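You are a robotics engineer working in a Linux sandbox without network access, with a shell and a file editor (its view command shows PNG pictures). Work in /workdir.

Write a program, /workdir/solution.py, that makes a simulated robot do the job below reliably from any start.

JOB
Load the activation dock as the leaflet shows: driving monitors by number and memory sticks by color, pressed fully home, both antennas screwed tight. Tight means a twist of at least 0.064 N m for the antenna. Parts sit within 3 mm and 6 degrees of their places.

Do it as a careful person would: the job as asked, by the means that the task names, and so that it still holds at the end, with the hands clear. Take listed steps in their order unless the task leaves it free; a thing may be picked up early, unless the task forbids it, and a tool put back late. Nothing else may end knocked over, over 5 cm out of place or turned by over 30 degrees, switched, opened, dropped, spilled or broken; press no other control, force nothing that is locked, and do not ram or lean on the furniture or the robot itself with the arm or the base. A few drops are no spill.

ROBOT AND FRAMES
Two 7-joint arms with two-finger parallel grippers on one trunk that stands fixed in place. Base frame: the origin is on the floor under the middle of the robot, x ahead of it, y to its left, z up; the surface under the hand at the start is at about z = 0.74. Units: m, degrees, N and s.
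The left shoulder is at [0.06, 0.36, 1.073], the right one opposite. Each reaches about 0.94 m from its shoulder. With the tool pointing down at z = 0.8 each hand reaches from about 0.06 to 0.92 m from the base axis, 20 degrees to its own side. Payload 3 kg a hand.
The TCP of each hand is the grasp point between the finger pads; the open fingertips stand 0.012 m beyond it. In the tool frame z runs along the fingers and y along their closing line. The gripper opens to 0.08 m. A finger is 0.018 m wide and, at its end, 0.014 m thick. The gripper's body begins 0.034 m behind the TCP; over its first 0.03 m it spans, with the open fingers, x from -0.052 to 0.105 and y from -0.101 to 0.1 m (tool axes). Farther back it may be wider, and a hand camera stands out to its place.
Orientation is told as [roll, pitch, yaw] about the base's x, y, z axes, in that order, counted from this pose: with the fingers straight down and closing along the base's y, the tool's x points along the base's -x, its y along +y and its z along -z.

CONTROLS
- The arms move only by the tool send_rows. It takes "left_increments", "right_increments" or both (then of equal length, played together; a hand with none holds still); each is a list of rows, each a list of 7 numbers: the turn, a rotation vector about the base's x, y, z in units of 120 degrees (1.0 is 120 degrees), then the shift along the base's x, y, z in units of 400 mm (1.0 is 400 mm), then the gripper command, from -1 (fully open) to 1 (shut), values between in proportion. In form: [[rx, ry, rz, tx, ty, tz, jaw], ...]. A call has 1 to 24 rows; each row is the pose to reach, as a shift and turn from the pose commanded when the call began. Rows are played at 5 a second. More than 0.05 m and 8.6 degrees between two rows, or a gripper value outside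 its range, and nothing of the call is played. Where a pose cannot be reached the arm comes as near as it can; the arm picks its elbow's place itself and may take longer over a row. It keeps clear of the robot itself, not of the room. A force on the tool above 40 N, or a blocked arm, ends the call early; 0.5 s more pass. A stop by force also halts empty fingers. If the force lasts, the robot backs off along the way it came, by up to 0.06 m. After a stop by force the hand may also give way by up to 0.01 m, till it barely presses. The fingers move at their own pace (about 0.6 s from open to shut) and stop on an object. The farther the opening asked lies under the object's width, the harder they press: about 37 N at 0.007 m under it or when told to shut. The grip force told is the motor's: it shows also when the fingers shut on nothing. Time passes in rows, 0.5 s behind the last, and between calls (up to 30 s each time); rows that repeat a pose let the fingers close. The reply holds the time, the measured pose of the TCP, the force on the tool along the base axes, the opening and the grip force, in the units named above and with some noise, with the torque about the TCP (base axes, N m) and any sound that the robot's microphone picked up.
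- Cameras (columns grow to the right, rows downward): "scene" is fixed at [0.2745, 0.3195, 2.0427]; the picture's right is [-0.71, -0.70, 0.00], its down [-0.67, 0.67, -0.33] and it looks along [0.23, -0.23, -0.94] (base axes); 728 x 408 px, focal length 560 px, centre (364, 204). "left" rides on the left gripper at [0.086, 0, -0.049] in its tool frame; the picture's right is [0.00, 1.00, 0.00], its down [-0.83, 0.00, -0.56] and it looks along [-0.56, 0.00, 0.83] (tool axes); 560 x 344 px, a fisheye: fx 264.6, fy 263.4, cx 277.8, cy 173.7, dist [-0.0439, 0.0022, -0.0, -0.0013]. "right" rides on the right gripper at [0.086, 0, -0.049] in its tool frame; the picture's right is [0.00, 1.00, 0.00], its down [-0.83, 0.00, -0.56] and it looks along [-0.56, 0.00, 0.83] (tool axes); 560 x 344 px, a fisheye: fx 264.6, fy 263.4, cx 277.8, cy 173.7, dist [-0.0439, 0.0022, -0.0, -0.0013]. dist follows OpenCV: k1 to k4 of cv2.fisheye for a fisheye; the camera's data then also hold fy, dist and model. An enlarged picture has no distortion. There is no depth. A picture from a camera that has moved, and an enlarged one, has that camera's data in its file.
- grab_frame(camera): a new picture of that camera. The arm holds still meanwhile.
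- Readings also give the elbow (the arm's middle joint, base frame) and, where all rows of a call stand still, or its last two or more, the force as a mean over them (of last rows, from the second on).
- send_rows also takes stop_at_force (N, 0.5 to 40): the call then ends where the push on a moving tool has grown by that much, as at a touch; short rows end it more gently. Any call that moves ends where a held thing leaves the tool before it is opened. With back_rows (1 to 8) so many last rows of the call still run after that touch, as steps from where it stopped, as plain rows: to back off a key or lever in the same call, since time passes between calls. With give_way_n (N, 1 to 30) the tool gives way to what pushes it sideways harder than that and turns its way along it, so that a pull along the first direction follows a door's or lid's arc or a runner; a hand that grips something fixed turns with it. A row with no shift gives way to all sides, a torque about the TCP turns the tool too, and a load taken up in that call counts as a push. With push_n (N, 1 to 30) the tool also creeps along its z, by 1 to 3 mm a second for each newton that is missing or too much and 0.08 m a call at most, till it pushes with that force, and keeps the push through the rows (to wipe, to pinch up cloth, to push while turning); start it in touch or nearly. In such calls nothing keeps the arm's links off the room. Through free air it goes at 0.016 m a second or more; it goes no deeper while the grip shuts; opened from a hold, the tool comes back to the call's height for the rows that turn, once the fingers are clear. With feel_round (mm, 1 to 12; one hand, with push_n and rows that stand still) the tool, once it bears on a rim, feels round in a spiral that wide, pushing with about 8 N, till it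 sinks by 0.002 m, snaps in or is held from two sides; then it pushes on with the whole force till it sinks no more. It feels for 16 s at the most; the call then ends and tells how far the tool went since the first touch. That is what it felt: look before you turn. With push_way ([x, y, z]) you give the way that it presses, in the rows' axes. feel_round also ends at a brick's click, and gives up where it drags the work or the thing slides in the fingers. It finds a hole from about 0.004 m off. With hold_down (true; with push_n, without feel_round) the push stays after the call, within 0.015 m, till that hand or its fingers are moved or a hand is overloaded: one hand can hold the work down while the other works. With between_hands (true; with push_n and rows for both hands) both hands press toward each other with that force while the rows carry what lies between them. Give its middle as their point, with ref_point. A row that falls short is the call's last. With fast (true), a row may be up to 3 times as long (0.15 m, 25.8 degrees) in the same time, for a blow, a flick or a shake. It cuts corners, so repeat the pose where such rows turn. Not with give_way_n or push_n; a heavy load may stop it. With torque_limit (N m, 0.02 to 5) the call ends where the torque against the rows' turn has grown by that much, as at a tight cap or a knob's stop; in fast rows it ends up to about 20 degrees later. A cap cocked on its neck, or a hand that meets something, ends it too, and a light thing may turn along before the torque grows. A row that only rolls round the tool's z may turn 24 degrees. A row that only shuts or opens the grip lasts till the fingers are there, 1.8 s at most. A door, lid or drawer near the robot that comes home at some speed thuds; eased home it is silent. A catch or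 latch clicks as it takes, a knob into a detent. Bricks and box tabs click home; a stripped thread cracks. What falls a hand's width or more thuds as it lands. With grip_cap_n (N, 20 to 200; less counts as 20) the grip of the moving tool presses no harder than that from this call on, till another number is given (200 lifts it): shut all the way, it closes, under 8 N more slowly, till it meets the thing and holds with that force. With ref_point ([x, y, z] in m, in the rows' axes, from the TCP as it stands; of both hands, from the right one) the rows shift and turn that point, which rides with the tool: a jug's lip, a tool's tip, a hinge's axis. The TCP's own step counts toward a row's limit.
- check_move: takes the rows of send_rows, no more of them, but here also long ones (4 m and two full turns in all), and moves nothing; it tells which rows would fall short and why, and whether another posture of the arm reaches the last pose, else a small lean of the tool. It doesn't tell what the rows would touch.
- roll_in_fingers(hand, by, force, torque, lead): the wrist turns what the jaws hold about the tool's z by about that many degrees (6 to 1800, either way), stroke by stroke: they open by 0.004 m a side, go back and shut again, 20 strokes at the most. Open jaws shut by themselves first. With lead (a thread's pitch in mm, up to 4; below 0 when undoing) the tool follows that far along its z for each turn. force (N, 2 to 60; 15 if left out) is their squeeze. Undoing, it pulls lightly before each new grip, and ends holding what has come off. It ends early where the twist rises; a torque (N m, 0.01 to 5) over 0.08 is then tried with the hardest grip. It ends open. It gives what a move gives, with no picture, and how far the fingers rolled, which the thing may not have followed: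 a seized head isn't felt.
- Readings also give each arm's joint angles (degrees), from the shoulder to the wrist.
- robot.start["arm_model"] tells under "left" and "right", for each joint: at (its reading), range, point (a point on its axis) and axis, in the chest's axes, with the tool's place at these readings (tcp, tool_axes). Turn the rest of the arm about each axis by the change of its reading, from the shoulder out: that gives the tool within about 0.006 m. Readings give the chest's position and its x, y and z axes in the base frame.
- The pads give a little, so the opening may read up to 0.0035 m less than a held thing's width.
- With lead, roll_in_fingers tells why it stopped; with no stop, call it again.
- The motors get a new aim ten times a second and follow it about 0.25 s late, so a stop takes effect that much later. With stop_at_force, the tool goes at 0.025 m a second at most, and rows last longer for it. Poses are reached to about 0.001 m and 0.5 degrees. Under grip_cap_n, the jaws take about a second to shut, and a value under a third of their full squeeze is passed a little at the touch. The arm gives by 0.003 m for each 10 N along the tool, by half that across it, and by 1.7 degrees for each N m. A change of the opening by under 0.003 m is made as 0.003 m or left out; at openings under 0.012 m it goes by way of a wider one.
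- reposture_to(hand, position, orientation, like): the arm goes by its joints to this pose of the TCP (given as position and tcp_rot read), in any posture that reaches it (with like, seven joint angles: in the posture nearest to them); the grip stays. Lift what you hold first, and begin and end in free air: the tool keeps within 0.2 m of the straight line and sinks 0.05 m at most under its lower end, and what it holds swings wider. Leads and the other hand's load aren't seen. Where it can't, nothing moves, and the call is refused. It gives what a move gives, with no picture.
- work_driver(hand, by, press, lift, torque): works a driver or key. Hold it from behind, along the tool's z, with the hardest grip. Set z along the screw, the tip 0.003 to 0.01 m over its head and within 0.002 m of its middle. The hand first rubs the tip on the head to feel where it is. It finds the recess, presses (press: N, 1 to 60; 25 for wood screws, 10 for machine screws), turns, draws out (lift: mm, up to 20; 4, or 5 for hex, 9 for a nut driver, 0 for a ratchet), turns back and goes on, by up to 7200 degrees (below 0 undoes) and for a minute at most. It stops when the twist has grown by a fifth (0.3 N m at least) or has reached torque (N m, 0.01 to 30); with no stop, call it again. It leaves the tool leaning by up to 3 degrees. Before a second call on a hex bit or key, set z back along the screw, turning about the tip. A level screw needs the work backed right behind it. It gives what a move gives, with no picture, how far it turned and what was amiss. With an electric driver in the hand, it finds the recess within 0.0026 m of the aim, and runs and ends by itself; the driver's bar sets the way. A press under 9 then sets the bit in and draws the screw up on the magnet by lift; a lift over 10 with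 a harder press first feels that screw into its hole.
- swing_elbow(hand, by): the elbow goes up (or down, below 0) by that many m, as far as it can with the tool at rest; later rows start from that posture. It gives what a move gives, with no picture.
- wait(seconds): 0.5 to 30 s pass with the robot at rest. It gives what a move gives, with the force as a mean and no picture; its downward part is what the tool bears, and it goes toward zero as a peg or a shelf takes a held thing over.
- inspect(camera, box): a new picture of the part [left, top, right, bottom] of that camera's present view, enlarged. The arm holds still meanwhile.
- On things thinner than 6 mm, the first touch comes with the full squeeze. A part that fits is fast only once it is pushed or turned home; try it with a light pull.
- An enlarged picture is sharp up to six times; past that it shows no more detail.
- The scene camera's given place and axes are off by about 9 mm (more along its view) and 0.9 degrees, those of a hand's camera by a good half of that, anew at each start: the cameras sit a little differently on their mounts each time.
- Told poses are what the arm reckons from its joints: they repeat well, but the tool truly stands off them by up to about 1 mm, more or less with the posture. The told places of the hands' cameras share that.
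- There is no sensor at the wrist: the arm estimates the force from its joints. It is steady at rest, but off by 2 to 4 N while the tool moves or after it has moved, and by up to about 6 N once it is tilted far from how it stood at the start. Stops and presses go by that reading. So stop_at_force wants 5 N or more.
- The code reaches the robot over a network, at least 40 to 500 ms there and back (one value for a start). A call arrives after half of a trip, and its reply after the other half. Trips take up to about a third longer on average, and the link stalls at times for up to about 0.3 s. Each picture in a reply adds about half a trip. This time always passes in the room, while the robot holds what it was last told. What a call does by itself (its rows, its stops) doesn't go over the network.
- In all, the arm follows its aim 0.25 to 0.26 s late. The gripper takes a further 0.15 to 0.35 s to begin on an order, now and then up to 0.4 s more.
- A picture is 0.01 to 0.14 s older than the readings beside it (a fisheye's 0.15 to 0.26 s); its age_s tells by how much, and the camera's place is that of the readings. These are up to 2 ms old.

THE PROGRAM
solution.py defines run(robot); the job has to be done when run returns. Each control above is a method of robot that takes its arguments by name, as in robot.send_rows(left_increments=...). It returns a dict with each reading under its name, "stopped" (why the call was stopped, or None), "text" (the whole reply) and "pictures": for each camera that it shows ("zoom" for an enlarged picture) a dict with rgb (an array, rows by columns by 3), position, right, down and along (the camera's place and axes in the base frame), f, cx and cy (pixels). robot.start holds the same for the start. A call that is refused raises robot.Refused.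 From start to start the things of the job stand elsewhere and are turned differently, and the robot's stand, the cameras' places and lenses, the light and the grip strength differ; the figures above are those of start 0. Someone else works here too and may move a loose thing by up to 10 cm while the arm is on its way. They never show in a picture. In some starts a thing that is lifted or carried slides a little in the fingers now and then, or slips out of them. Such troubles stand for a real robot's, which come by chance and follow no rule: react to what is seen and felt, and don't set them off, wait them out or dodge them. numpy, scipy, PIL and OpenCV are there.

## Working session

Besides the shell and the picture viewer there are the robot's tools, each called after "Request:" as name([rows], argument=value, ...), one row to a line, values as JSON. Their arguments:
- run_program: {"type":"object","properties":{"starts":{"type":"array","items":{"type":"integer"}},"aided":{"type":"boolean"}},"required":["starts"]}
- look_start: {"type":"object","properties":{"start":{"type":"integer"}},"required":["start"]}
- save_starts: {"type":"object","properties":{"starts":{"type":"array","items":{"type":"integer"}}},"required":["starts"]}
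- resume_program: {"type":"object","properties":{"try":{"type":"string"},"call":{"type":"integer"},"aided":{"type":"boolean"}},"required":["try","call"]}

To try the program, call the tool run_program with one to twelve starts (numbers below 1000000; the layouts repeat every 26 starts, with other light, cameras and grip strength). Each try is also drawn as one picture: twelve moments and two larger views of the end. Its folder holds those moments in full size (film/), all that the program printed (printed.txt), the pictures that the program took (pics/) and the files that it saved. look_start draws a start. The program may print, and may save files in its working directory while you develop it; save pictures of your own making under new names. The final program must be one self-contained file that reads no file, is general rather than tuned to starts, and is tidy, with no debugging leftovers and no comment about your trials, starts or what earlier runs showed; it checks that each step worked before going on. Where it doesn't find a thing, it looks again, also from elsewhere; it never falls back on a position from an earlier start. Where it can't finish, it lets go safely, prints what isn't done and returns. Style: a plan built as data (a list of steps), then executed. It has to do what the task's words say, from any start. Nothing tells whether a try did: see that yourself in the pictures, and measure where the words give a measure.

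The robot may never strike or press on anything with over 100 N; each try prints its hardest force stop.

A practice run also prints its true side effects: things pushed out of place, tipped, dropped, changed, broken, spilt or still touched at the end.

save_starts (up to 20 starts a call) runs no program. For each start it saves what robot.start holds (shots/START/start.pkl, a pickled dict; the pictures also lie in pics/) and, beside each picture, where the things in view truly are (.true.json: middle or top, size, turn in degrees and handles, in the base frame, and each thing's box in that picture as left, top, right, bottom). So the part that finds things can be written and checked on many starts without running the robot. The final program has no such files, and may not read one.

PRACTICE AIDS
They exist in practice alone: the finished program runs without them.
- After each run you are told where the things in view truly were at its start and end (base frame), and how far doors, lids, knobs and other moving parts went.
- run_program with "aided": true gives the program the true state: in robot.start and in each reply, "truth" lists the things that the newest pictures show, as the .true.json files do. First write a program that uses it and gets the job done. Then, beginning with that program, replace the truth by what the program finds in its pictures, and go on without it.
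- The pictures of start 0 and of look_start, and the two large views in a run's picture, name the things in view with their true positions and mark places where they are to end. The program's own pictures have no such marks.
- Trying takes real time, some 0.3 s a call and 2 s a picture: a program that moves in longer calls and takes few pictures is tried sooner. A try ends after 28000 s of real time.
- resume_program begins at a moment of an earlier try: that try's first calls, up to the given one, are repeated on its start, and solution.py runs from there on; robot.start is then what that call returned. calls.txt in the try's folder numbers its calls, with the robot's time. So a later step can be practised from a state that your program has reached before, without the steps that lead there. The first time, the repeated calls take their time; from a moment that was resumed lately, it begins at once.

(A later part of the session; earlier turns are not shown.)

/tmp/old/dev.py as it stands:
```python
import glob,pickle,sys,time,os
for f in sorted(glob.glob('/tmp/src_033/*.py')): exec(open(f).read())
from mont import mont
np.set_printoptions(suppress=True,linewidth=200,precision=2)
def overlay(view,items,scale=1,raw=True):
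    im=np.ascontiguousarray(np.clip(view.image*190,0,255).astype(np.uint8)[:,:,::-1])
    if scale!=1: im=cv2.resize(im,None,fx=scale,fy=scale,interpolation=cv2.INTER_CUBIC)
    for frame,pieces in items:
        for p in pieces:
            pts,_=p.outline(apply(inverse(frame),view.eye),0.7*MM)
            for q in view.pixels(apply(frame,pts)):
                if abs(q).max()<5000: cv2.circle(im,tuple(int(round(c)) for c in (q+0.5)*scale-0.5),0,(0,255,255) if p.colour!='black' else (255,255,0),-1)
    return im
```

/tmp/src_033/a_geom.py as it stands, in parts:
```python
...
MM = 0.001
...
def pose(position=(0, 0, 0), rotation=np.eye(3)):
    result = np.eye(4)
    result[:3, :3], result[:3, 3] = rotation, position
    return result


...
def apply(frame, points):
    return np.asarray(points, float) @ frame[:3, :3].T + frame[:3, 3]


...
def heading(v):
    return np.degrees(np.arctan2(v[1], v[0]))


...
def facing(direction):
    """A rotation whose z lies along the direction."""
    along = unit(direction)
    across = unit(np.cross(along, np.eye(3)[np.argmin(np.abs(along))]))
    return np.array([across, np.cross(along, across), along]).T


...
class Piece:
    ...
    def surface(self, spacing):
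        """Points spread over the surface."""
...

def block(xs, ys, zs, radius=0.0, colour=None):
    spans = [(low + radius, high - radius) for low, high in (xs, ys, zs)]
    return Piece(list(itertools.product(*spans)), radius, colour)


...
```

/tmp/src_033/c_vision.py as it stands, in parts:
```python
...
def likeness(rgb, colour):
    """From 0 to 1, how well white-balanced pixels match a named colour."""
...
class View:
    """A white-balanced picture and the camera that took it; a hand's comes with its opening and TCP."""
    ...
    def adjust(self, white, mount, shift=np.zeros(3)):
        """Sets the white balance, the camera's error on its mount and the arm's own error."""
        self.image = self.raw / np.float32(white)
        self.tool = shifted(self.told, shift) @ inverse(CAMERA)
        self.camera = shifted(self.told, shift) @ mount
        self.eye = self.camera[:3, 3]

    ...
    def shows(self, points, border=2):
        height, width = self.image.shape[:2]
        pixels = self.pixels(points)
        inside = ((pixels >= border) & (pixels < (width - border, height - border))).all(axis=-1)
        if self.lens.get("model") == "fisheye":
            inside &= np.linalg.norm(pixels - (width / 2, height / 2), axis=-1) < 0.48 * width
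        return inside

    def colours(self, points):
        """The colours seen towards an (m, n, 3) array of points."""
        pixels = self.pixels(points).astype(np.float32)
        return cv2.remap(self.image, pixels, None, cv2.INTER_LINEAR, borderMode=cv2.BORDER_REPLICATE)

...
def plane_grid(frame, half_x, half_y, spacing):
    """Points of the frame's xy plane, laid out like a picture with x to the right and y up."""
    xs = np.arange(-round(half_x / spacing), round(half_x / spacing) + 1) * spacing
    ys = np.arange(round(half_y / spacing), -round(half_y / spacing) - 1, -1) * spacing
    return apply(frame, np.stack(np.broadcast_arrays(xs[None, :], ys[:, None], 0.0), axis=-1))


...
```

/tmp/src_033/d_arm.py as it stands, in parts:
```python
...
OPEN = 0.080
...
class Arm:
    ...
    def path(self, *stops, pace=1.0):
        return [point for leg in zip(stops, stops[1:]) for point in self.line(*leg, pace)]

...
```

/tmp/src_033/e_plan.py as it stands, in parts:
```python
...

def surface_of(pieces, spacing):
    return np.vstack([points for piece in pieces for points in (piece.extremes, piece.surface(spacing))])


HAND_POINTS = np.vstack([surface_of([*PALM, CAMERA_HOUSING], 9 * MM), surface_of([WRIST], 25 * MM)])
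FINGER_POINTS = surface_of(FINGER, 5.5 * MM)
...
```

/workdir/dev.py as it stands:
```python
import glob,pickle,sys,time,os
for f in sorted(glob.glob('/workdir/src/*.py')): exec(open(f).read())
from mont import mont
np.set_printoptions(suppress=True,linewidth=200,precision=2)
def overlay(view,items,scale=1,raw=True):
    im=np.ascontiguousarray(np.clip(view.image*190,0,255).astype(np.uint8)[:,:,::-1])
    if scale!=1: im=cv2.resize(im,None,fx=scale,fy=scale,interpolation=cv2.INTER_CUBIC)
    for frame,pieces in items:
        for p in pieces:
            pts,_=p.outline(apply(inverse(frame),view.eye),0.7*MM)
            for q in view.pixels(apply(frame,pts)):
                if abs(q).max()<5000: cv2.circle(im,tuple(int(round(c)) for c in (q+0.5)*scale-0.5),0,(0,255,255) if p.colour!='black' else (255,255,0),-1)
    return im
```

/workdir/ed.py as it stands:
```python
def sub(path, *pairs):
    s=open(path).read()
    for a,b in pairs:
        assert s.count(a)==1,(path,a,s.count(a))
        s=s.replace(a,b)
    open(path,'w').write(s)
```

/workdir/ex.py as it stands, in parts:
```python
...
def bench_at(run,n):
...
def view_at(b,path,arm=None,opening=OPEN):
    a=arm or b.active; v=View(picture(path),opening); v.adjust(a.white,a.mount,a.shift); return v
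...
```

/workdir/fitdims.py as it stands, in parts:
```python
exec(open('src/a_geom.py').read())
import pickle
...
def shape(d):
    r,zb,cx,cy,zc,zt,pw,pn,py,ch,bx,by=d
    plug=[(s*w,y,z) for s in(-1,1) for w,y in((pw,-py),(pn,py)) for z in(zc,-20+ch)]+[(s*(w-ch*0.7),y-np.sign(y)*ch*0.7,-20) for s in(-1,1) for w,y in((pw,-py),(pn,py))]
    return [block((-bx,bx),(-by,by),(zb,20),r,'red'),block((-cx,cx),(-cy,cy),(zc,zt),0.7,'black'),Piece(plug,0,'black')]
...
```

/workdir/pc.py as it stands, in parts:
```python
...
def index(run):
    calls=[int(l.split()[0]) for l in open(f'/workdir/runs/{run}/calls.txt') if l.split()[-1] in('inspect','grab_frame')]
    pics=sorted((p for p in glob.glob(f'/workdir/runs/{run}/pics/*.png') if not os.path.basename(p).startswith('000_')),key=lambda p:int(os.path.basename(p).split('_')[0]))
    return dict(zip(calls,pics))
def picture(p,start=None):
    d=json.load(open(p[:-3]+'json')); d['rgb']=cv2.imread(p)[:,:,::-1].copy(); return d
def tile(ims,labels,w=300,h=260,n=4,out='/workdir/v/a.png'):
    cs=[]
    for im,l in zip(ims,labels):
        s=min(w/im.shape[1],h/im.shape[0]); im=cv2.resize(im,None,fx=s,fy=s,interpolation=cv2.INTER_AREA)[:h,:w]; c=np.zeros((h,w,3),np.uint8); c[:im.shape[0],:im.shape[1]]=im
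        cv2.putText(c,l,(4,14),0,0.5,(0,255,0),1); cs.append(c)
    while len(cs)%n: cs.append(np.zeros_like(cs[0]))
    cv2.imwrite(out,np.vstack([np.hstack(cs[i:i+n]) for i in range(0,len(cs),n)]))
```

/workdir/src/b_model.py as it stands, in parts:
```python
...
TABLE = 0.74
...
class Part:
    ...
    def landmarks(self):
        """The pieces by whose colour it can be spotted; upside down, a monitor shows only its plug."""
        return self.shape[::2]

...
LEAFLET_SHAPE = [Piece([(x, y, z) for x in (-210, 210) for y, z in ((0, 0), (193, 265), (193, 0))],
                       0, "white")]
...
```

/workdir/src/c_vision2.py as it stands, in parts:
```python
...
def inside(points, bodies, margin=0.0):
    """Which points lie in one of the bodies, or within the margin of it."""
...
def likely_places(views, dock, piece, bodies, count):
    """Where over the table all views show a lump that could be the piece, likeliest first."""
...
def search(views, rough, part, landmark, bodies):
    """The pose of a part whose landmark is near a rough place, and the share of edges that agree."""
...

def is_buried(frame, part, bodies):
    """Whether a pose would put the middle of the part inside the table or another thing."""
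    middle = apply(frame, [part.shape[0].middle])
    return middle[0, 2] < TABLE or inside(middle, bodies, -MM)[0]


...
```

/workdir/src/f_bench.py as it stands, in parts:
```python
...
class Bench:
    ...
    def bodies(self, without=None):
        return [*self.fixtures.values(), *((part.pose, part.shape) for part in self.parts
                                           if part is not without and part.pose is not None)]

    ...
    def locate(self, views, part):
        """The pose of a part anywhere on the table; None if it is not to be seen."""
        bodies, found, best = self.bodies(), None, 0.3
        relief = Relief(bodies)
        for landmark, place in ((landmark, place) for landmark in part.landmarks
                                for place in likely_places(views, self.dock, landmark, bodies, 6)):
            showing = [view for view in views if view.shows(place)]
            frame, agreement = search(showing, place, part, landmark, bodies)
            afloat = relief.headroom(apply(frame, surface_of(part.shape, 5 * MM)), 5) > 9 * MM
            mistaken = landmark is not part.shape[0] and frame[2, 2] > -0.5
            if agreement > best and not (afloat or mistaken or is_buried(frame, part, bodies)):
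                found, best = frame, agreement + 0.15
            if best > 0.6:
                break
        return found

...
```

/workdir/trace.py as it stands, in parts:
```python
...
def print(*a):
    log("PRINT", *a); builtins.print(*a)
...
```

```bash
cd /workdir; cat pc.py ex.py; ls runs/034_start159 | head -30; grep -il "antenna" runs/034_start159/*.txt; cat runs/034_start159/printed.txt | head
```

```text
import glob,re,cv2,os,json,numpy as np
def index(run):
    calls=[int(l.split()[0]) for l in open(f'/workdir/runs/{run}/calls.txt') if l.split()[-1] in('inspect','grab_frame')]
    pics=sorted((p for p in glob.glob(f'/workdir/runs/{run}/pics/*.png') if not os.path.basename(p).startswith('000_')),key=lambda p:int(os.path.basename(p).split('_')[0]))
    return dict(zip(calls,pics))
def picture(p,start=None):
    d=json.load(open(p[:-3]+'json')); d['rgb']=cv2.imread(p)[:,:,::-1].copy(); return d
def tile(ims,labels,w=300,h=260,n=4,out='/workdir/v/a.png'):
    cs=[]
    for im,l in zip(ims,labels):
        s=min(w/im.shape[1],h/im.shape[0]); im=cv2.resize(im,None,fx=s,fy=s,interpolation=cv2.INTER_AREA)[:h,:w]; c=np.zeros((h,w,3),np.uint8); c[:im.shape[0],:im.shape[1]]=im
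        cv2.putText(c,l,(4,14),0,0.5,(0,255,0),1); cs.append(c)
    while len(cs)%n: cs.append(np.zeros_like(cs[0]))
    cv2.imwrite(out,np.vstack([np.hstack(cs[i:i+n]) for i in range(0,len(cs),n)]))
from dev import *
from pc import *
class Fake: pass
def bench_at(run,n):
    st=pickle.load(open(f'runs/{run}/state_{n}.pkl','rb')); start=pickle.load(open('shots/0/start.pkl','rb'))
    start={**start,'pictures':{s:a.pop('lens') for s,a in zip(('left','right'),st['arms'])}}
    fake=Fake(); fake.start=start; b=Bench(fake,make_parts())
    for a,d in zip(b.arms,st['arms']): a.__dict__.update(d)
    b.dock=st['dock']; b.active={a.side:a for a in b.arms}.get(st['active'])
    b.fixtures={k:(f,DOCK_SHAPE+DOCK_PRINT if k=='dock' else LEAFLET_SHAPE if k=='leaflet' else HOLDER_SHAPE) for k,f in st['fixtures'].items()}
    for p,f,d in zip(b.parts,st['poses'],st['done']):
        p.pose=f; p.home=b.dock@pose(np.array(p.slot)*MM)
        if d: b.done.add(p)
    return b
def view_at(b,path,arm=None,opening=OPEN):
    a=arm or b.active; v=View(picture(path),opening); v.adjust(a.white,a.mount,a.shift); return v
def examines(pattern,name):
    for f in sorted(glob.glob(f'runs/{pattern}/trace.txt')):
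        run=f.split('/')[1]
        if run=='022_start7': continue
        I=index(run)
        for l in open(f):
            m=re.match(r'\[\d+ c(\d+)\] examine (\S+ \S+) . a=\S+ \[(.*?)\] err=\[(.*?)\] tilt=(\S+)/(\S+)',l)
            if m and name in m[2]:
                n=int(m[1]); b=bench_at(run,n); part=next(p for p in b.parts if p.name==m[2])
                ks=sorted(k for k in I if k<=n+1)[-2:]
                yield run,n,b,part,[view_at(b,I[k]) for k in ks],(np.array(m[3].split(),float)-np.array(m[4].split(),float))*MM,float(m[6])
calls.txt
film
film.png
grip_123.pkl
grip_201.pkl
grip_255.pkl
grip_291.pkl
grip_323.pkl
grip_359.pkl
grip_397.pkl
grip_435.pkl
grip_669.pkl
grip_70.pkl
pics
printed.txt
solution.py
state_1002.pkl
state_1007.pkl
state_1012.pkl
state_112.pkl
state_1145.pkl
state_1211.pkl
state_142.pkl
state_148.pkl
state_167.pkl
state_189.pkl
state_219.pkl
state_224.pkl
state_245.pkl
state_276.pkl
runs/034_start159/trace.txt
The dock is loaded.
```

```bash
cd /workdir; cat src/c_vision.py
```

```text
# ---------------------------------------------------------------- pictures

# The nominal place of a hand camera in the tool frame (x right, y down, z along the view).
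CAMERA = pose((0.086, 0, -0.0493), turn(Y, -34.23) @ turn(Z, 90))


def ramp(value, low, high):
    return np.clip((value - low) / (high - low), 0, 1)


def likeness(rgb, colour):
    """From 0 to 1, how well white-balanced pixels match a named colour."""
    shape = rgb.shape[:-1]
    hsv = cv2.cvtColor(np.ascontiguousarray(rgb, np.float32).reshape(-1, 1, 3), cv2.COLOR_RGB2HSV)
    hue, saturation, value = (hsv[:, 0, channel].reshape(shape) for channel in range(3))
    if colour == "black":
        return ramp(value, 0.62, 0.22)
    if colour == "white":
        return ramp(rgb.min(axis=-1), 0.40, 1.0) * ramp(saturation, 0.30, 0.10)
    wanted, slack, least = COLOURS[colour]
    match = ramp(np.abs(wrapped(hue - wanted)), slack + 5, slack - 5) * ramp(value, 0.10, 0.22)
    match *= ramp(saturation, least - 0.12, least + 0.12)
    return match * ramp(saturation, 0.68, 0.56) if colour == "wood" else match


class View:
    """A white-balanced picture and the camera that took it; a hand's comes with its opening and TCP."""

    def __init__(self, picture, opening=0.0, tcp=None):
        self.lens, self.opening = picture, opening
        axes = Rotation.from_matrix(np.transpose([picture[name] for name in ("right", "down", "along")]))
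        self.told = pose(picture["position"], axes.as_matrix())
        if tcp is not None:
            self.told = pose(tcp, axes.as_matrix() @ CAMERA[:3, :3].T) @ CAMERA
        self.raw = cv2.GaussianBlur(picture["rgb"].astype(np.float32), (0, 0), 0.8)
        self.adjust(180.0, np.eye(4))

    def adjust(self, white, mount, shift=np.zeros(3)):
        """Sets the white balance, the camera's error on its mount and the arm's own error."""
        self.image = self.raw / np.float32(white)
        self.tool = shifted(self.told, shift) @ inverse(CAMERA)
        self.camera = shifted(self.told, shift) @ mount
        self.eye = self.camera[:3, 3]

    def pixels(self, points):
        return project(self.lens, apply(inverse(self.camera), points))

    def shows(self, points, border=2):
        height, width = self.image.shape[:2]
        pixels = self.pixels(points)
        inside = ((pixels >= border) & (pixels < (width - border, height - border))).all(axis=-1)
        if self.lens.get("model") == "fisheye":
            inside &= np.linalg.norm(pixels - (width / 2, height / 2), axis=-1) < 0.48 * width
        return inside

    def colours(self, points):
        """The colours seen towards an (m, n, 3) array of points."""
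        pixels = self.pixels(points).astype(np.float32)
        return cv2.remap(self.image, pixels, None, cv2.INTER_LINEAR, borderMode=cv2.BORDER_REPLICATE)

    def pixel_size(self, point):
        return np.linalg.norm(point - self.eye) / self.lens["f"]


def project(lens, local):
    """Pixels of points given in the camera's own frame."""
    if lens.get("model") == "fisheye":
        radius = np.maximum(np.hypot(local[..., 0], local[..., 1]), 1e-9)
        theta = np.arctan2(radius, local[..., 2])
        bent = theta * (1 + sum(k * np.minimum(theta, 1.3) ** (2 * i + 2)
                                for i, k in enumerate(lens["dist"])))
        flat = local[..., :2] * (bent / radius)[..., None]
    else:
        flat = local[..., :2] / np.maximum(local[..., 2:], 1e-3)
    return flat * (lens["f"], lens.get("fy", lens["f"])) + (lens["cx"], lens["cy"])


def plane_grid(frame, half_x, half_y, spacing):
    """Points of the frame's xy plane, laid out like a picture with x to the right and y up."""
    xs = np.arange(-round(half_x / spacing), round(half_x / spacing) + 1) * spacing
    ys = np.arange(round(half_y / spacing), -round(half_y / spacing) - 1, -1) * spacing
    return apply(frame, np.stack(np.broadcast_arrays(xs[None, :], ys[:, None], 0.0), axis=-1))


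def own_hand(view):
    """The parts of the gripper that stand in a hand camera's view."""
    fingers = [view.tool @ pose(rotation=turn(Z, yaw)) @ pose(view.opening / 2 * Y) for yaw in (0, 180)]
    return [(view.tool, PALM)] + [(frame, FINGER) for frame in fingers]


def hidden(eye, points, bodies, margin=0.0):
    """Which points lie behind one of the bodies, each a (pose, pieces) pair."""
    mask = np.zeros(len(points), bool)
    rays = unit(points - eye)
    for frame, pieces in bodies:
        back = inverse(frame)
        for piece in pieces:
            towards = apply(frame, piece.middle) - eye
            near = rays @ towards > np.sqrt(max(0, towards @ towards - (piece.size + 2 * margin) ** 2))
            if near.any():
                mask[near] |= piece.crossing(apply(back, eye), apply(back, points[near]), margin) < 1
    return mask


def telling(view, points, colour, bodies, margin=1 * MM):
    """Which points the view shows, neither behind a known thing nor before one of that colour."""
    alike = [(frame, [piece for piece in pieces if piece.colour == colour]) for frame, pieces in bodies]
    seen = view.shows(points)
    seen[seen] = ~hidden(view.eye, points[seen], [*own_hand(view), *bodies], margin)
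    seen[seen] = ~hidden(view.eye, 3 * points[seen] - 2 * view.eye, alike, 2 * margin)
    return seen


# ---------------------------------------------------------------- fitting shapes to edges

def silhouette(pieces, spacing=1.2 * MM):
    """An edge model: for an eye in the thing's frame, it yields (points, normals, colour)."""
    def edges(eye):
        for piece in pieces:
            if piece.colour is None:
                continue
            points, normals = piece.outline(eye, spacing)
            keep = np.ones(len(points), bool)
            for other in pieces:
                if other is not piece:
                    at = other.crossing(eye, points + 0.4 * MM * normals)
                    keep &= np.isinf(at) if other.colour == piece.colour else at > 1
            yield points[keep], normals[keep], piece.colour
    return edges


def printed(marks, spacing=2.5 * MM, corner=2 * MM):
    """An edge model of flat polygons in the thing's xy plane."""
    samples = {}
    for corners, colour in marks:
        corners = np.c_[np.array(corners, float) * MM, np.zeros(len(corners))]
        for a, b in zip(corners, np.roll(corners, -1, axis=0)):
            length, way = np.linalg.norm(b - a), unit(b - a)
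            along = np.linspace(corner, length - corner, max(2, int(length / spacing)))
            samples.setdefault(colour, []).extend((a + s * way, way) for s in along)
    samples = {colour: np.array(pairs) for colour, pairs in samples.items()}

    def edges(eye):
        for colour, pairs in samples.items():
            points, ways = pairs[:, 0], pairs[:, 1]
            yield points, unit(np.cross(ways, eye - points)), colour
    return edges


DOCK_EDGES = printed(DOCK_MARKS)


def pad_edges(eye):
    """An edge model of the dark pads of the open fingers, in the tool frame."""
    points, normals = [], []
    for side in (-1, 1):
        for a, b, outward in (((10.55, 42, 8.06), (10.55, 47, 8.06), Z),
                              ((10.55, 48.14, 8.06), (10.75, 48.08, -7.25), Y),
                              ((10.75, 46.73, -7.25), (-5.6, 46.73, -7.25), Y),
                              ((-5.6, 42, -7.25), (-5.6, 45.7, -7.25), -Z)):
            a, b, outward = (np.array(v) * (MM, side * MM, MM) for v in (a, b, outward))
            normal = unit(np.cross(a - eye, b - eye))
            points.extend(np.linspace(a, b, 14)[1:-1])
            normals.extend([normal * np.sign(normal @ outward)] * 12)
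    yield np.array(points), np.array(normals), "black"


def measure_edges(view, model, frame, reach, bodies=()):
    """Looks across the model's edges for where each colour ends.

    Returns the points and normals, how far out the edge was seen, and how clearly.
    """
    found = [np.empty((0, 8))]
    for points, normals, colour in model(apply(inverse(frame), view.eye)):
        points, normals = apply(frame, points), normals @ frame[:3, :3].T
        keep = view.shows(points + reach * normals) & view.shows(points - reach * normals)
        if model is not pad_edges:
            keep &= telling(view, points, colour, bodies, np.clip(reach, 0.8 * MM, 1.5 * MM))
        points, normals = points[keep], normals[keep]
        if not len(points):
            continue
        step = max(0.7 * view.pixel_size(points.mean(axis=0)), reach / 20)
        count = int(np.ceil(reach / step)) + 4
        offsets = np.arange(-count, count + 1) * step
        strip = points[:, None] + offsets[None, :, None] * normals[:, None]
        aside = 1.5 * step * unit(np.cross(normals, points - view.eye))[:, None]
        profile = sum(view.colours(strip + k * aside) for k in (-1, 0, 1)) / 3
        drop = cv2.filter2D(likeness(profile, colour).astype(np.float32), -1,
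                            np.float32([[1, 2.2, 2, 0, -2, -2.2, -1]]) / 5.2)
        peak = 4 + (drop * (1 - 0.4 * (offsets / offsets[-1]) ** 2))[:, 4:-4].argmax(axis=1)
        index = np.arange(len(peak))
        window = profile[index[:, None], peak[:, None] + np.arange(-4, 5)]
        contrast = unit(window[:, 0] - window[:, -1])
        slope = np.maximum(-(np.diff(window, axis=1) * contrast[:, None]).sum(axis=2), 1e-6) ** 2
        fine = slope @ np.arange(-3.5, 4) / slope.sum(axis=1)
        found.append(np.c_[points, normals, offsets[peak] + fine * step,
                           ramp(drop[index, peak], 0.03, 0.18)])
    found = np.vstack(found)
    return found[:, :3], found[:, 3:6], found[:, 6], found[:, 7]


def robust_step(jacobian, offsets, weights, scale, stiffness, pull):
    """Least squares that shrugs off stray edges, with springs that pull the step towards `pull`."""
    step = np.zeros(jacobian.shape[1])
    for softness in (4, 2, 1, 1, 1):
        trust = weights / (1 + ((jacobian @ step - offsets) / (softness * scale)) ** 2) ** 2
        normal = jacobian.T @ (jacobian * trust[:, None]) + stiffness
        step = np.linalg.solve(normal, jacobian.T @ (trust * offsets) + stiffness @ pull)
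    return step


def springs(firmness, axes=np.eye(3)):
    """Stiffness against three shifts and three turns along the given axes.

    A firmness of 1 holds as one edge point would (for turns, one that is 20 mm out).
    """
    rotation = np.kron(np.eye(2), axes)
    return rotation @ np.diag(np.array(firmness) * np.repeat([1, 0.02 ** 2], 3)) @ rotation.T


FREE, FIXED = 0.02, 1e5
ON_A_LEVEL = springs([FREE, FREE, FIXED, FIXED, FIXED, FREE])
PLUMB = springs([FREE, FREE, FREE, FIXED, FIXED, FREE])
ANY_WAY = springs([FREE] * 6)


def fit(views, model, start, stiffness, reaches=(4, 2.5, 1.2, 0.7), bodies=()):
    """Fits a pose to the edges in the views; returns it and the share of edges that agree."""
    frame, agreement = start, 0.0
    for reach in np.array(reaches) * MM:
        measured = [measure_edges(view, model, frame, reach, bodies) for view in views]
        points, normals, offsets, weights = (np.concatenate(part) for part in zip(*measured))
        if len(points) < 10:
            return start, 0.0
        jacobian = np.c_[normals, np.cross(points - frame[:3, 3], normals)]
        step = robust_step(jacobian, offsets, weights, 0.3 * reach, stiffness,
                           difference(start, frame))
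        frame = nudged(frame, step)
        agreement = np.mean(weights * (np.abs(jacobian @ step - offsets) < 0.5 * reach))
    return frame, agreement


# ---------------------------------------------------------------- the dock

def match_pattern(image, grid, pattern, half_sizes, yaws):
    """Slides and turns a pattern (1 mm a pixel, origin in the middle) over a picture of a plane.

    Returns the best correlation and the pattern's pose there.
    """
    spacing = np.linalg.norm(grid[0, 1] - grid[0, 0])
    image = np.float32(image + 0.3 * (np.indices(image.shape).sum(axis=0) % 2))
    pattern = cv2.GaussianBlur(pattern, (0, 0), 0.8 * spacing / MM)
    best = (-1, None)
    for yaw in yaws:
        local = plane_grid(flat_pose(0, 0, 0, -yaw), *half_sizes, spacing)[..., :2] / MM
        template = cv2.remap(pattern, np.float32(local * (1, -1) + len(pattern) // 2), None,
                             cv2.INTER_LINEAR, borderMode=cv2.BORDER_REPLICATE)
        _, score, _, (column, row) = cv2.minMaxLoc(
            cv2.matchTemplate(image, template, cv2.TM_CCOEFF_NORMED))
        if score > best[0]:
            middle = grid[row + template.shape[0] // 2, column + template.shape[1] // 2]
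            best = score, flat_pose(*middle, yaw + heading(grid[0, 1] - grid[0, 0]))
    return best


def drawn(polygons, background, size=441):
    """A pattern from (corners in mm, value) pairs."""
    pattern = np.full((size, size), background, np.float32)
    for corners, value in polygons:
        cv2.fillConvexPoly(pattern, np.int32(np.round(np.array(corners) * (1, -1) + size // 2)), value)
    return pattern


def spot_dock(views):
    """The dock's rough pose by its pattern of sockets, and the view that shows it best."""
    grid = plane_grid(flat_pose(0.7, 0, TABLE + DOCK_HEIGHT, -90), 0.5, 0.35, 3 * MM)
    pattern = drawn([(corners, float(colour == "white")) for corners, colour in DOCK_MARKS[:12]], 0.5)
    matches = [(*match_pattern(view.colours(grid).mean(axis=2), grid, pattern, (0.111, 0.066),
                               range(-40, 41, 2)), view) for view in views]
    score, dock, view = max(matches, key=lambda match: match[0])
    if score < 0.5:
        raise Trouble("the dock is not in view")
    return dock, view


def dock_white(view, dock):
    """The raw colour of the white socket frames."""
    spots = [[(x + dx, y + dy, 0) for dx in (-18, -6, 6, 18) for dy in (-12, 12)]
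             for x, y in SOCKETS.values()]
    pixels = view.pixels(apply(dock, np.array(spots) * MM)).astype(np.float32)
    return np.median(cv2.remap(view.raw, pixels, None, cv2.INTER_LINEAR).reshape(-1, 3), axis=0)


def fit_mount(dock_views, pad_view, dock, mount, white):
    """Fits the camera's mount and the dock's pose together; also gives the share that agrees."""
    stiffness = np.zeros((12, 12))
    stiffness[:6, :6] = springs([FREE, FREE, FREE, 1e4, 1e4, FREE])
    stiffness[6:, 6:] = ANY_WAY
    for reach in np.array([8, 6, 4, 2.5, 1.5, 1.2]) * MM:
        rows = []
        for view in (pad_view, *dock_views):
            view.adjust(white, mount)
            on_dock = view is not pad_view
            points, normals, offsets, weights = (
                measure_edges(view, DOCK_EDGES, dock, reach) if on_dock
                else measure_edges(view, pad_edges, view.tool, reach / 2))
            axes = view.camera[:3, :3]
            rows.append(np.c_[on_dock * np.c_[normals, np.cross(points - dock[:3, 3], normals)],
                              -normals @ axes, -np.cross(points - view.eye, normals) @ axes,
                              offsets, weights * (1 if on_dock else 10)])
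        stacked = np.vstack(rows)
        level = flat_pose(*dock[:2, 3], TABLE + DOCK_HEIGHT, heading(dock[:3, 0]))
        step = robust_step(stacked[:, :12], stacked[:, 12], stacked[:, 13], 0.35 * reach, stiffness,
                           np.r_[difference(level, dock), np.zeros(6)])
        dock, mount = nudged(dock, step[:6]), mount @ nudged(np.eye(4), step[6:])
    shares = [np.average(np.abs(part[:, :12] @ step - part[:, 12]) < 0.6 * MM, weights=part[:, 13] + 0.1)
              if len(part) else 0 for part in rows]
    return dock, mount, (np.mean(shares) + min(shares)) / 2


def calibrate(dock_views, pad_view):
    """The dock's pose, the camera's true mount and its white, by the first guess that works out."""
    rough, clearest = spot_dock(dock_views)
    slide = springs([FREE, FREE, 3, 300, 300, FREE])
    rough, _ = fit([clearest], DOCK_EDGES, rough, slide, (6, 3, 2))
    white = dock_white(clearest, rough)
    pad_view.adjust(white, np.eye(4))
    pads, _ = fit([pad_view], pad_edges, pad_view.tool, springs([FREE] * 3 + [30] * 3),
                  (12, 8, 5, 3, 1.5))
    guesses = [inverse(pad_view.told) @ pad_view.tool @ inverse(pads) @ pad_view.told, np.eye(4)]
    guesses += [pose(shift) for shift in (*np.eye(3) * 0.007, *np.eye(3) * -0.007, *cube(0, [0.006] * 3))]
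    best = (None, None, 0)
    for mount in guesses:
        clearest.adjust(white, mount)
        seen = clearest.camera @ inverse(clearest.told) @ rough
        drop = (seen[2, 3] - TABLE - DOCK_HEIGHT) / (clearest.eye[2] - seen[2, 3])
        spot = seen[:3, 3] + drop * (seen[:3, 3] - clearest.eye)
        found = fit_mount(dock_views, pad_view, flat_pose(*spot, heading(seen[:3, 0])), mount, white)
        best = max(best, found, key=lambda result: result[2])
        if best[2] > 0.85:
            break
    if best[2] < 0.72:
        raise Trouble("a hand camera could not be set by the dock")
    return *best[:2], white
```

```bash
cd /workdir; cat > t53.py <<'E'
from ex import *
run='034_start156'; I=index(run); b=bench_at(run,214)
tcp={int(l.split()[0]):l.split() for l in open(f'runs/{run}/tcp.txt')}
ks=[k for k in I if k<=38 and k in tcp and 'zoom' not in I[k]]
print(ks,{k:(np.round(f[:3,3]*1000),round(heading(f[:3,0]),1)) for k,(f,s) in b.fixtures.items()})
views=[view_at(b,I[k],b.arms[tcp[k][1]=='right']) for k in ks]
items=list(b.fixtures.values())+[(b.parts[3].pose,b.parts[3].shape)]
ims=[overlay(v,items) for v in views[:6]]
for k in (213,215,219): 
    kk=max(j for j in I if j<=k); ims.append(overlay(view_at(b,I[kk],b.arms[0]),items))
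tile(ims,[str(k) for k in ks[:6]]+['z']*3,560,344,3)
E
python3 t53.py
```

```text
[6, 8, 12, 15, 18, 20, 24, 26, 30, 33, 36, 38] {'dock': (array([682.,  96., 774.]), np.float64(-90.0)), 'leaflet': (array([877., 123., 740.]), np.float64(-87.0)), 'left holder': (array([629., 347., 750.]), np.float64(-83.5)), 'right holder': (array([ 587., -158.,  750.]), np.float64(-64.2))}
```

View /workdir/v/a.png

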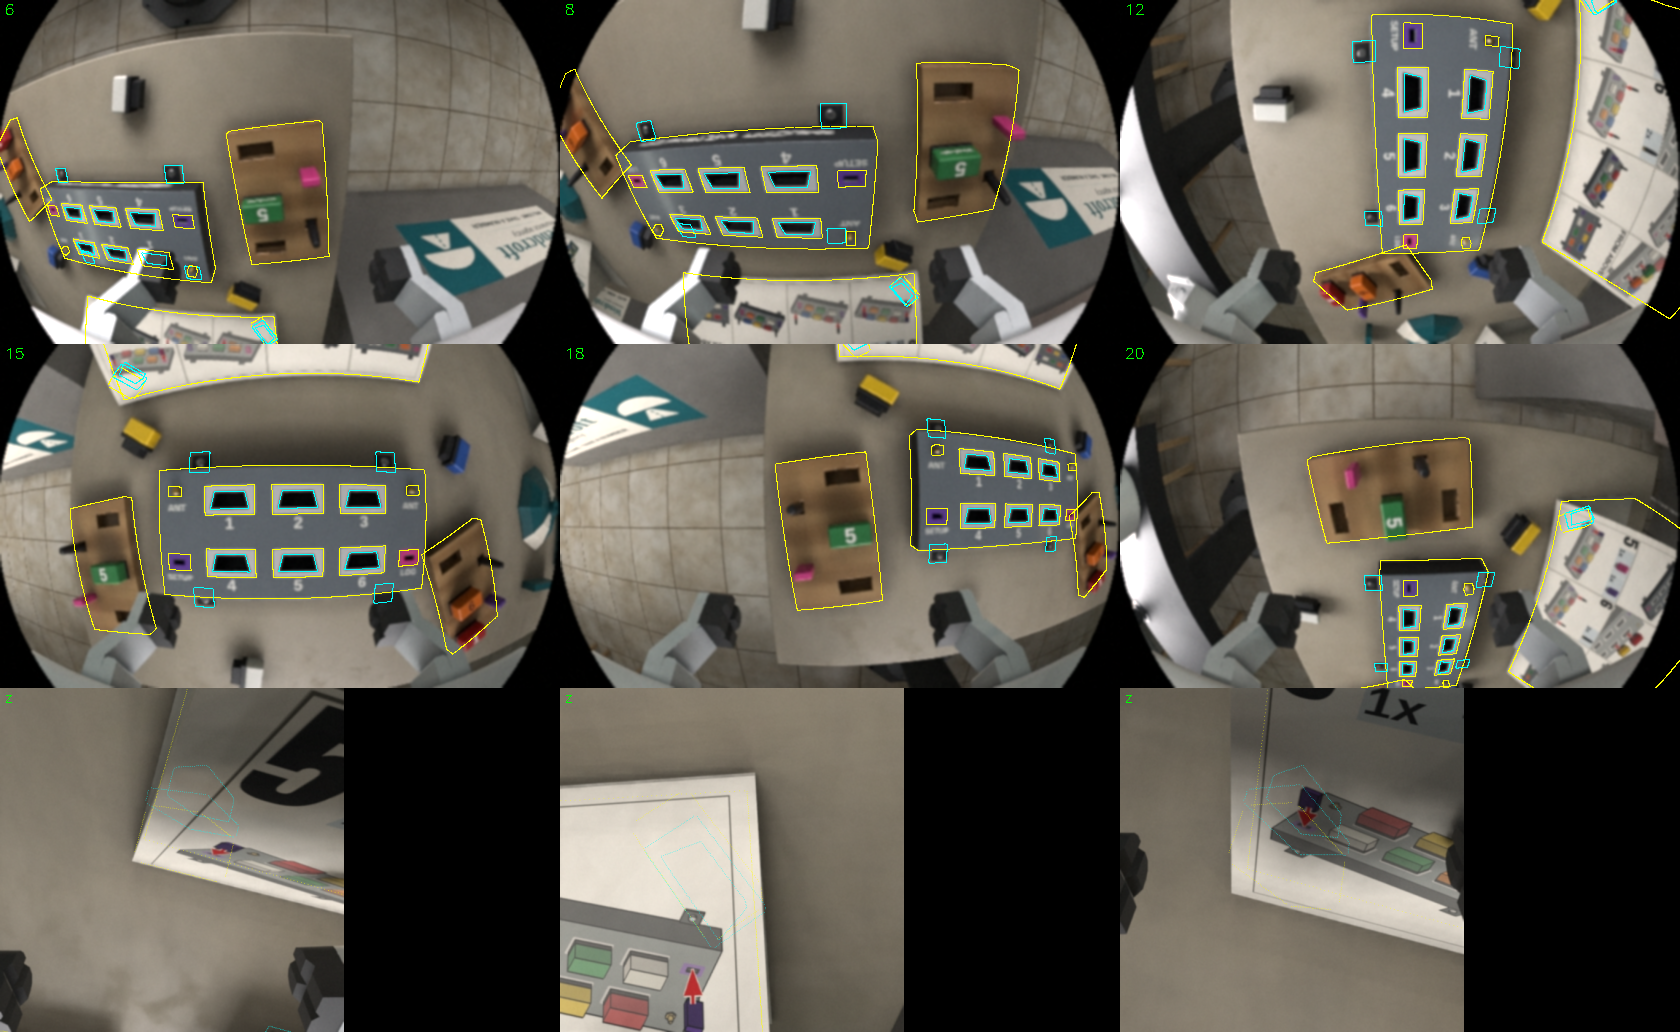

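```bash
cd /workdir; cat > t54.py <<'E'
from ex import *
rows=[]
for f in sorted(glob.glob('runs/03[234]_start*/trace.txt')+glob.glob('runs/029_start*/trace.txt')):
    run=f.split('/')[1]; first=True; seen=set()
    for l in open(f):
        if ' survey ' in l: first=True
        m=re.match(r'\[\d+ c(\d+)\] examine (\S+ \S+) . a=(\S+) \[(.*?)\] err=\[(.*?)\]',l)
        if not m: continue
        b=bench_at(run,int(m[1]))
        for p in b.parts:
            if p.pose is None or (p.name!=m[2] and not first): continue
            pts=apply(p.pose,surface_of(p.shape,4*MM)); 
            sh=[inside(pts,[x for x in b.bodies(p)],-d*MM).mean() for d in (2,5)]+[inside(pts,[b.fixtures['leaflet']],-d*MM).mean() for d in (0,3)]
            rows.append((sh,run,m[1],p.name,'exam' if p.name==m[2] else 'surv',(p.centre*1000).round(),m[5] if p.name==m[2] else ''))
        first=False
print(len(rows))
for r in sorted(rows,key=lambda r:-r[0][1])[:25]: print(np.round(r[0],2),*r[1:])
print()
for r in sorted(rows,key=lambda r:-r[0][2])[:12]: print(np.round(r[0],2),*r[1:])
E
python3 t54.py
```

```text
2726
[0.56 0.41 0.   0.  ] 033_start145 119 monitor 1 exam [ 584. -168.  744.] -64.8   9.3 -24.3
[0.52 0.36 0.61 0.47] 034_start156 214 monitor 4 exam [886. 315. 763.] 169.9 150.5 -18.8
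[0.32 0.32 0.   0.  ] 029_start117 890 purple stick exam [601. 125. 781.]  0.9  2.5 -5.5
[0.46 0.28 0.   0.  ] 033_start144 41 left antenna surv [593. 170. 759.] 
[0.57 0.28 0.   0.  ] 033_start145 85 monitor 1 exam [ 584. -169.  742.] -64.9   7.9 -26.4
[0.41 0.28 0.   0.  ] 029_start105 43 left antenna surv [772. 219. 775.] 
[0.4  0.28 0.   0.  ] 029_start105 43 right antenna surv [ 627. -335.  775.] 
[0.41 0.28 0.   0.  ] 029_start105 246 left antenna surv [772. 219. 775.] 
[0.4  0.28 0.   0.  ] 029_start105 246 right antenna surv [ 627. -335.  775.] 
[0.41 0.28 0.   0.  ] 029_start106 43 right antenna surv [ 682. -270.  773.] 
[0.41 0.28 0.   0.  ] 029_start106 188 right antenna surv [ 682. -270.  773.] 
[0.41 0.28 0.   0.  ] 029_start106 236 right antenna surv [ 682. -270.  773.] 
[0.37 0.28 0.   0.  ] 029_start107 97 right antenna surv [ 706. -253.  775.] 
[0.37 0.28 0.   0.  ] 029_start107 159 right antenna surv [ 706. -253.  775.] 
[0.37 0.28 0.   0.  ] 029_start107 221 right antenna surv [ 706. -253.  775.] 
[0.37 0.28 0.   0.  ] 029_start107 300 right antenna surv [ 706. -253.  775.] 
[0.37 0.28 0.   0.  ] 029_start110 41 left antenna surv [647. 327. 775.] 
[0.41 0.28 0.   0.  ] 029_start111 41 left antenna surv [730. 323. 775.] 
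[0.41 0.28 0.   0.  ] 029_start111 241 left antenna surv [730. 323. 775.] 
[0.41 0.28 0.   0.  ] 029_start111 389 left antenna surv [730. 323. 775.] 
[0.41 0.28 0.   0.  ] 029_start111 452 left antenna surv [730. 323. 775.] 
[0.41 0.28 0.   0.  ] 029_start111 537 left antenna surv [730. 323. 775.] 
[0.37 0.28 0.   0.  ] 029_start113 42 left antenna surv [818. 359. 775.] 
[0.41 0.28 0.   0.  ] 029_start113 42 right antenna surv [ 693. -188.  775.] 
[0.37 0.28 0.   0.  ] 029_start113 106 left antenna surv [818. 359. 775.] 

[0.52 0.36 0.61 0.47] 034_start156 214 monitor 4 exam [886. 315. 763.] 169.9 150.5 -18.8
[0.43 0.22 0.5  0.38] 034_start156 234 monitor 4 exam [889. 325. 769.] 172.8 160.5 -13.3
[0.35 0.19 0.41 0.3 ] 034_start156 225 monitor 4 exam [888. 329. 769.] 172.1 163.8 -13.3
[0.21 0.17 0.24 0.2 ] 033_start145 842 monitor 1 surv [ 867. -154.  793.] 
[0.14 0.08 0.2  0.12] 029_start117 41 monitor 2 surv [814. 230. 750.] 
[0.1  0.02 0.16 0.05] 034_start156 43 monitor 4 surv [876. 328. 767.] 
[0.08 0.   0.12 0.07] 033_start148 41 monitor 4 surv [ 843. -167.  754.] 
[0.01 0.   0.05 0.  ] 033_start145 85 monitor 2 surv [796. 239. 752.] 
[0. 0. 0. 0.] 029_start105 43 monitor 1 exam [ 623. -169.  752.] 0.9 0.2 0.2
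[0.15 0.11 0.   0.  ] 029_start105 43 monitor 2 surv [800. 163. 768.] 
[0. 0. 0. 0.] 029_start105 43 monitor 3 surv [ 758. -326.  751.] 
[0. 0. 0. 0.] 029_start105 43 monitor 4 surv [550.  73. 752.] 
```

```bash
cd /workdir; grep "monitor 2" runs/029_start117/trace.txt | cut -c1-150 | head -4; grep "monitor 4\|PRINT" runs/033_start148/trace.txt | cut -c1-190 | head -6; cat > /tmp/e3.py <<'E'
from ed import sub
sub('src/c_vision2.py', ('''def is_buried(frame, part, bodies):
    """Whether a pose would put the middle of the part inside the table or another thing."""
    middle = apply(frame, [part.shape[0].middle])
    return middle[0, 2] < TABLE or inside(middle, bodies, -MM)[0]
''', '''def share_in_leaflet(frame, part, bodies):
    """How much of a part a pose would put inside the leaflet, whose print can pass for a part."""
    leaflet = [body for body in bodies if body[1] is LEAFLET_SHAPE]
    return inside(apply(frame, surface_of(part.shape, 4 * MM)), leaflet).mean()


def is_buried(frame, part, bodies):
    """Whether a pose would put the part inside the table or another thing."""
    middle = apply(frame, [part.shape[0].middle])
    return middle[0, 2] < TABLE or inside(middle, bodies, -MM)[0] or share_in_leaflet(frame, part, bodies) > 0.3
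'''))
sub('src/f_bench.py', ('''                found, best = frame, agreement + 0.15
''', '''                found, best = frame, 0.45 if share_in_leaflet(frame, part, bodies) else agreement + 0.15
'''))
sub('src/e_plan.py', ('''def surface_of(pieces, spacing):
    return np.vstack([points for piece in pieces for points in (piece.extremes, piece.surface(spacing))])


''', ''))
sub('src/a_geom.py', ('''def block(xs''', '''def surface_of(pieces, spacing):
    return np.vstack([points for piece in pieces for points in (piece.extremes, piece.surface(spacing))])


def block(xs'''))
sub('src/c_vision2.py', ('''    return middle[0, 2] < TABLE or inside(middle, bodies, -MM)[0] or share_in_leaflet(frame, part, bodies) > 0.3
''', '''    return (middle[0, 2] < TABLE or inside(middle, bodies, -MM)[0]
            or share_in_leaflet(frame, part, bodies) > 0.3)
'''))
E
python3 - < /tmp/e3.py; cat > t55.py <<'E'
# candidates of the first survey, for one part
from ex import *
def first_views(run):
    I=index(run); L=open(f'runs/{run}/trace.txt').read()
    m=re.search(r'c(\d+)\] examine',L); b=bench_at(run,int(m[1])); last=int(re.search(r'c(\d+)\] survey',L)[1])+1
    tcp={int(l.split()[0]):l.split() for l in open(f'runs/{run}/tcp.txt')}
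    views=[]
    for k in I:
        if k<=last and k in tcp and 'zoom' not in I[k]:
            a=b.arms[tcp[k][1]=='right']; v=View(picture(I[k]),OPEN,np.array(tcp[k][2:5],float)); v.adjust(a.white,a.mount,a.shift); views.append(v)
    return b,views
if __name__=='__main__':
  for run in sys.argv[1:]:
    b,views=first_views(run); part=b.parts[3]
    for p in b.parts[3:]: p.pose=None
    bodies=b.bodies(); print(run)
    for lm in part.landmarks[:1]:
        for place in likely_places(views,b.dock,lm,bodies,3):
            fr,a=search([v for v in views if v.shows(place)],place,part,lm,bodies)
            print('   ',(place*1000).round(),(fr[:3,3]*1000).round(),'a=%.2f leaf=%.2f'%(a,share_in_leaflet(fr,part,bodies)),is_buried(fr,part,bodies))
    print('  ->',(b.locate(views,part)[:3,3]*1000).round())
E
python3 t55.py 034_start156 033_start148 034_start157 034_start159
```

```text
[47 c37] survey fix4 monitor 1:[493, -203, 752]l90 monitor 2:[814, 230, 750]l86 monitor 3:[751, -287, 768]l1 monitor 4:[477, 101, 760]l3 monitor 5:[60
[210 c108] survey fix4 monitor 1:[489, 17, 752]l90 monitor 2:[814, 230, 750]l86 monitor 3:[751, -287, 768]l1 monitor 4:[477, 101, 760]l3 monitor 5:[60
[577 c229] examine monitor 2 l a=0.92 [812.3 229.9 753. ] err=[ 0.3 -0.1  1. ] tilt=90.0/90 misfit=[276.9 -29.   98.9] cpu0
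[616 c247] examine monitor 2 l a=0.86 [ 444.6 -105.7  752.8] err=[ 0.6 -0.7  0.8] tilt=90.0/90 misfit=[243.8 -29.2  93.9] cpu0
[51 c37] survey fix4 monitor 1:[466, -94, 750]l89 monitor 2:[762, 247, 751]l87 monitor 3:[772, -24, 751]l89 monitor 4:[843, -167, 754]l61 monitor 5:[610, 275, 767]l2 monitor 6:[658, -177, 76
[418 c212] PRINT the monitor 4 is not where it was
[477 c242] survey fix4 monitor 4:[456, 125, 751]l89 monitor 5:[610, 275, 767]l2 monitor 6:[658, -177, 767]l0 ple stick:[645, -241, 771]l0 ink stick:[572, 328, 771]l1 t antenna:[642, 332, 775
[496 c247] examine monitor 4 l a=0.96 [455.7 125.  752.1] err=[ 0.7 -0.   0.1] tilt=90.0/90 misfit=[145.  -29.9  92. ] cpu0
[541 c271] examine monitor 4 r a=0.95 [463.5  84.1 759.6] err=[-0.5  0.1 -0.4] tilt=0.0/0 misfit=[140.2 -22.4  89.9] cpu1
[589 c301] examine monitor 4 r a=0.72 [600.  115.3 782.1] err=[-0.   0.3  0.1] tilt=0.0/0 misfit=[0.8 0.1 0.6] cpu1
034_start156
    [ 657. -334.  756.] [ 662. -347.  760.] a=0.16 leaf=0.00 False
    [872. 336. 756.] [876. 328. 767.] a=0.35 leaf=0.16 False
    [497. 146. 756.] [489. 159. 751.] a=0.42 leaf=0.00 False
  -> [876. 328. 767.]
033_start148
    [658. 175. 780.] [644. 171. 769.] a=0.00 leaf=0.00 False
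    [ 609. -385.  768.] [ 608. -407.  760.] a=0.20 leaf=0.00 False
    [639. -25. 780.] [659. -20. 757.] a=0.30 leaf=0.00 True
  -> [ 843. -167.  754.]
034_start157
    [557.  69. 756.] [548.  74. 759.] a=0.22 leaf=0.00 False
    [ 712. -486.  780.] [ 715. -503.  762.] a=0.16 leaf=0.00 False
    [ 877. -176.  756.] [ 888. -177.  765.] a=0.26 leaf=0.14 FalseTraceback (most recent call last):
  File "/workdir/t55.py", line 21, in <module>
    print('  ->',(b.locate(views,part)[:3,3]*1000).round())
                  ~~~~~~~~~~~~~~~~~~~~^^^^^^
TypeError: 'NoneType' object is not subscriptable
```

```bash
cd /workdir; cat > t56.py <<'E'
# how good was each survey's find, judged by the next examine of that part
import glob,re,numpy as np
from collections import Counter
C=Counter()
for f in sorted(glob.glob('runs/029_start*/trace.txt')+glob.glob('runs/03*_start*/trace.txt')):
    L=open(f).read().split('\n'); n=0
    for i,l in enumerate(L):
        if ' survey ' not in l: continue
        n+=1
        for name,val in re.findall(r'(monitor \d|\S+ stick|\S+ antenna):(None|\[.*?\])',l):
            key=name if 'monitor' in name else name.split()[1]
            if n==1: C[key,'all']+=1
            if val=='None': print(f.split('/')[1],n,name,'None'); C[key,'none']+=1
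        if n==1:
          for name,val in re.findall(r'(monitor \d):(\[.*?\])',l):
            e=next((re.search(r'examine '+name+r' . a=(\S+) \[(.*?)\]',k) for k in L[i:] if 'examine '+name in k and float(re.search(r'a=(\S+)',k)[1])>0.6),None)
            if e:
                d=np.linalg.norm(np.array(e[2].split(),float)-eval(val))
                if d>110: print(f.split('/')[1],n,name,val,e[2]); C[name,'wrong']+=1
print(sorted(C.items()))
E
python3 t56.py
```

```text
029_start107 1 monitor 2 [842, 272, 767] 586.   -4.6 752.3
029_start117 1 monitor 1 [493, -203, 752] 462.7 -45.  757.3
029_start117 1 monitor 6 [689, -265, 768] 600.9 -76.  778.3
029_start125 1 monitor 4 [729, 206, 740] 518.3 111.8 750.9
032_start134 1 monitor 4 None
033_start147 1 monitor 5 [708, 264, 767] 649.9  44.7 782.3
033_start148 1 monitor 4 [843, -167, 754] 455.7 125.  752.1
034_start156 1 monitor 4 [876, 328, 767] 490.2 160.9 752.2
034_start157 1 monitor 4 None
[(('antenna', 'all'), 96), (('monitor 1', 'all'), 48), (('monitor 1', 'wrong'), 1), (('monitor 2', 'all'), 48), (('monitor 2', 'wrong'), 1), (('monitor 3', 'all'), 48), (('monitor 4', 'all'), 48), (('monitor 4', 'none'), 2), (('monitor 4', 'wrong'), 3), (('monitor 5', 'all'), 48), (('monitor 5', 'wrong'), 1), (('monitor 6', 'all'), 48), (('monitor 6', 'wrong'), 1), (('stick', 'all'), 96)]
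```

```bash
cd /workdir; cat > t57.py <<'E'
from t55 import *
cases={'029_start125':(518,112),'032_start134':None,'033_start148':(456,125),'034_start156':(491,158),'034_start157':(550,73)}
def fv(run):
    if os.path.exists(f'runs/{run}/tcp.txt'): return first_views(run)
    I=index(run); L=open(f'runs/{run}/trace.txt').read(); b=bench_at(run,int(re.search(r'c(\d+)\] examine',L)[1]))
    P=[I[k] for k in I if k<=38 and ('left' in I[k] or 'right' in I[k])]
    return b,[view_at(b,p,b.arms['right' in p]) for p in P]
def true4(run):
    m=re.search(r'examine monitor 4 . a=0\.[6-9]\d \[(.*?)\]',open(f'runs/{run}/trace.txt').read()); return np.array(m[1].split(),float)*MM
if __name__=='__main__':
  rows=[]
  for run in cases:
    b,views=fv(run); c=true4(run); ims=[]; ls=[]
    for v in views:
        g=plane_grid(pose(c,facing(c-v.eye)),0.048,0.048,0.8*MM); rgb=v.colours(g)*v.shows(g)[...,None]
        ims.append(np.clip(rgb[...,::-1]*190,0,255)); ls.append(np.repeat(likeness(rgb,'white')[...,None],3,2)*255)
    rows+=[np.hstack(ims),np.hstack(ls)]
  cv2.imwrite('v/a.png',np.vstack(rows))
E
python3 t57.py
```

```text
[ WARN:0@1.126] global loadsave.cpp:1063 imwrite_ Unsupported depth image for selected encoder is fallbacked to CV_8U.
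```

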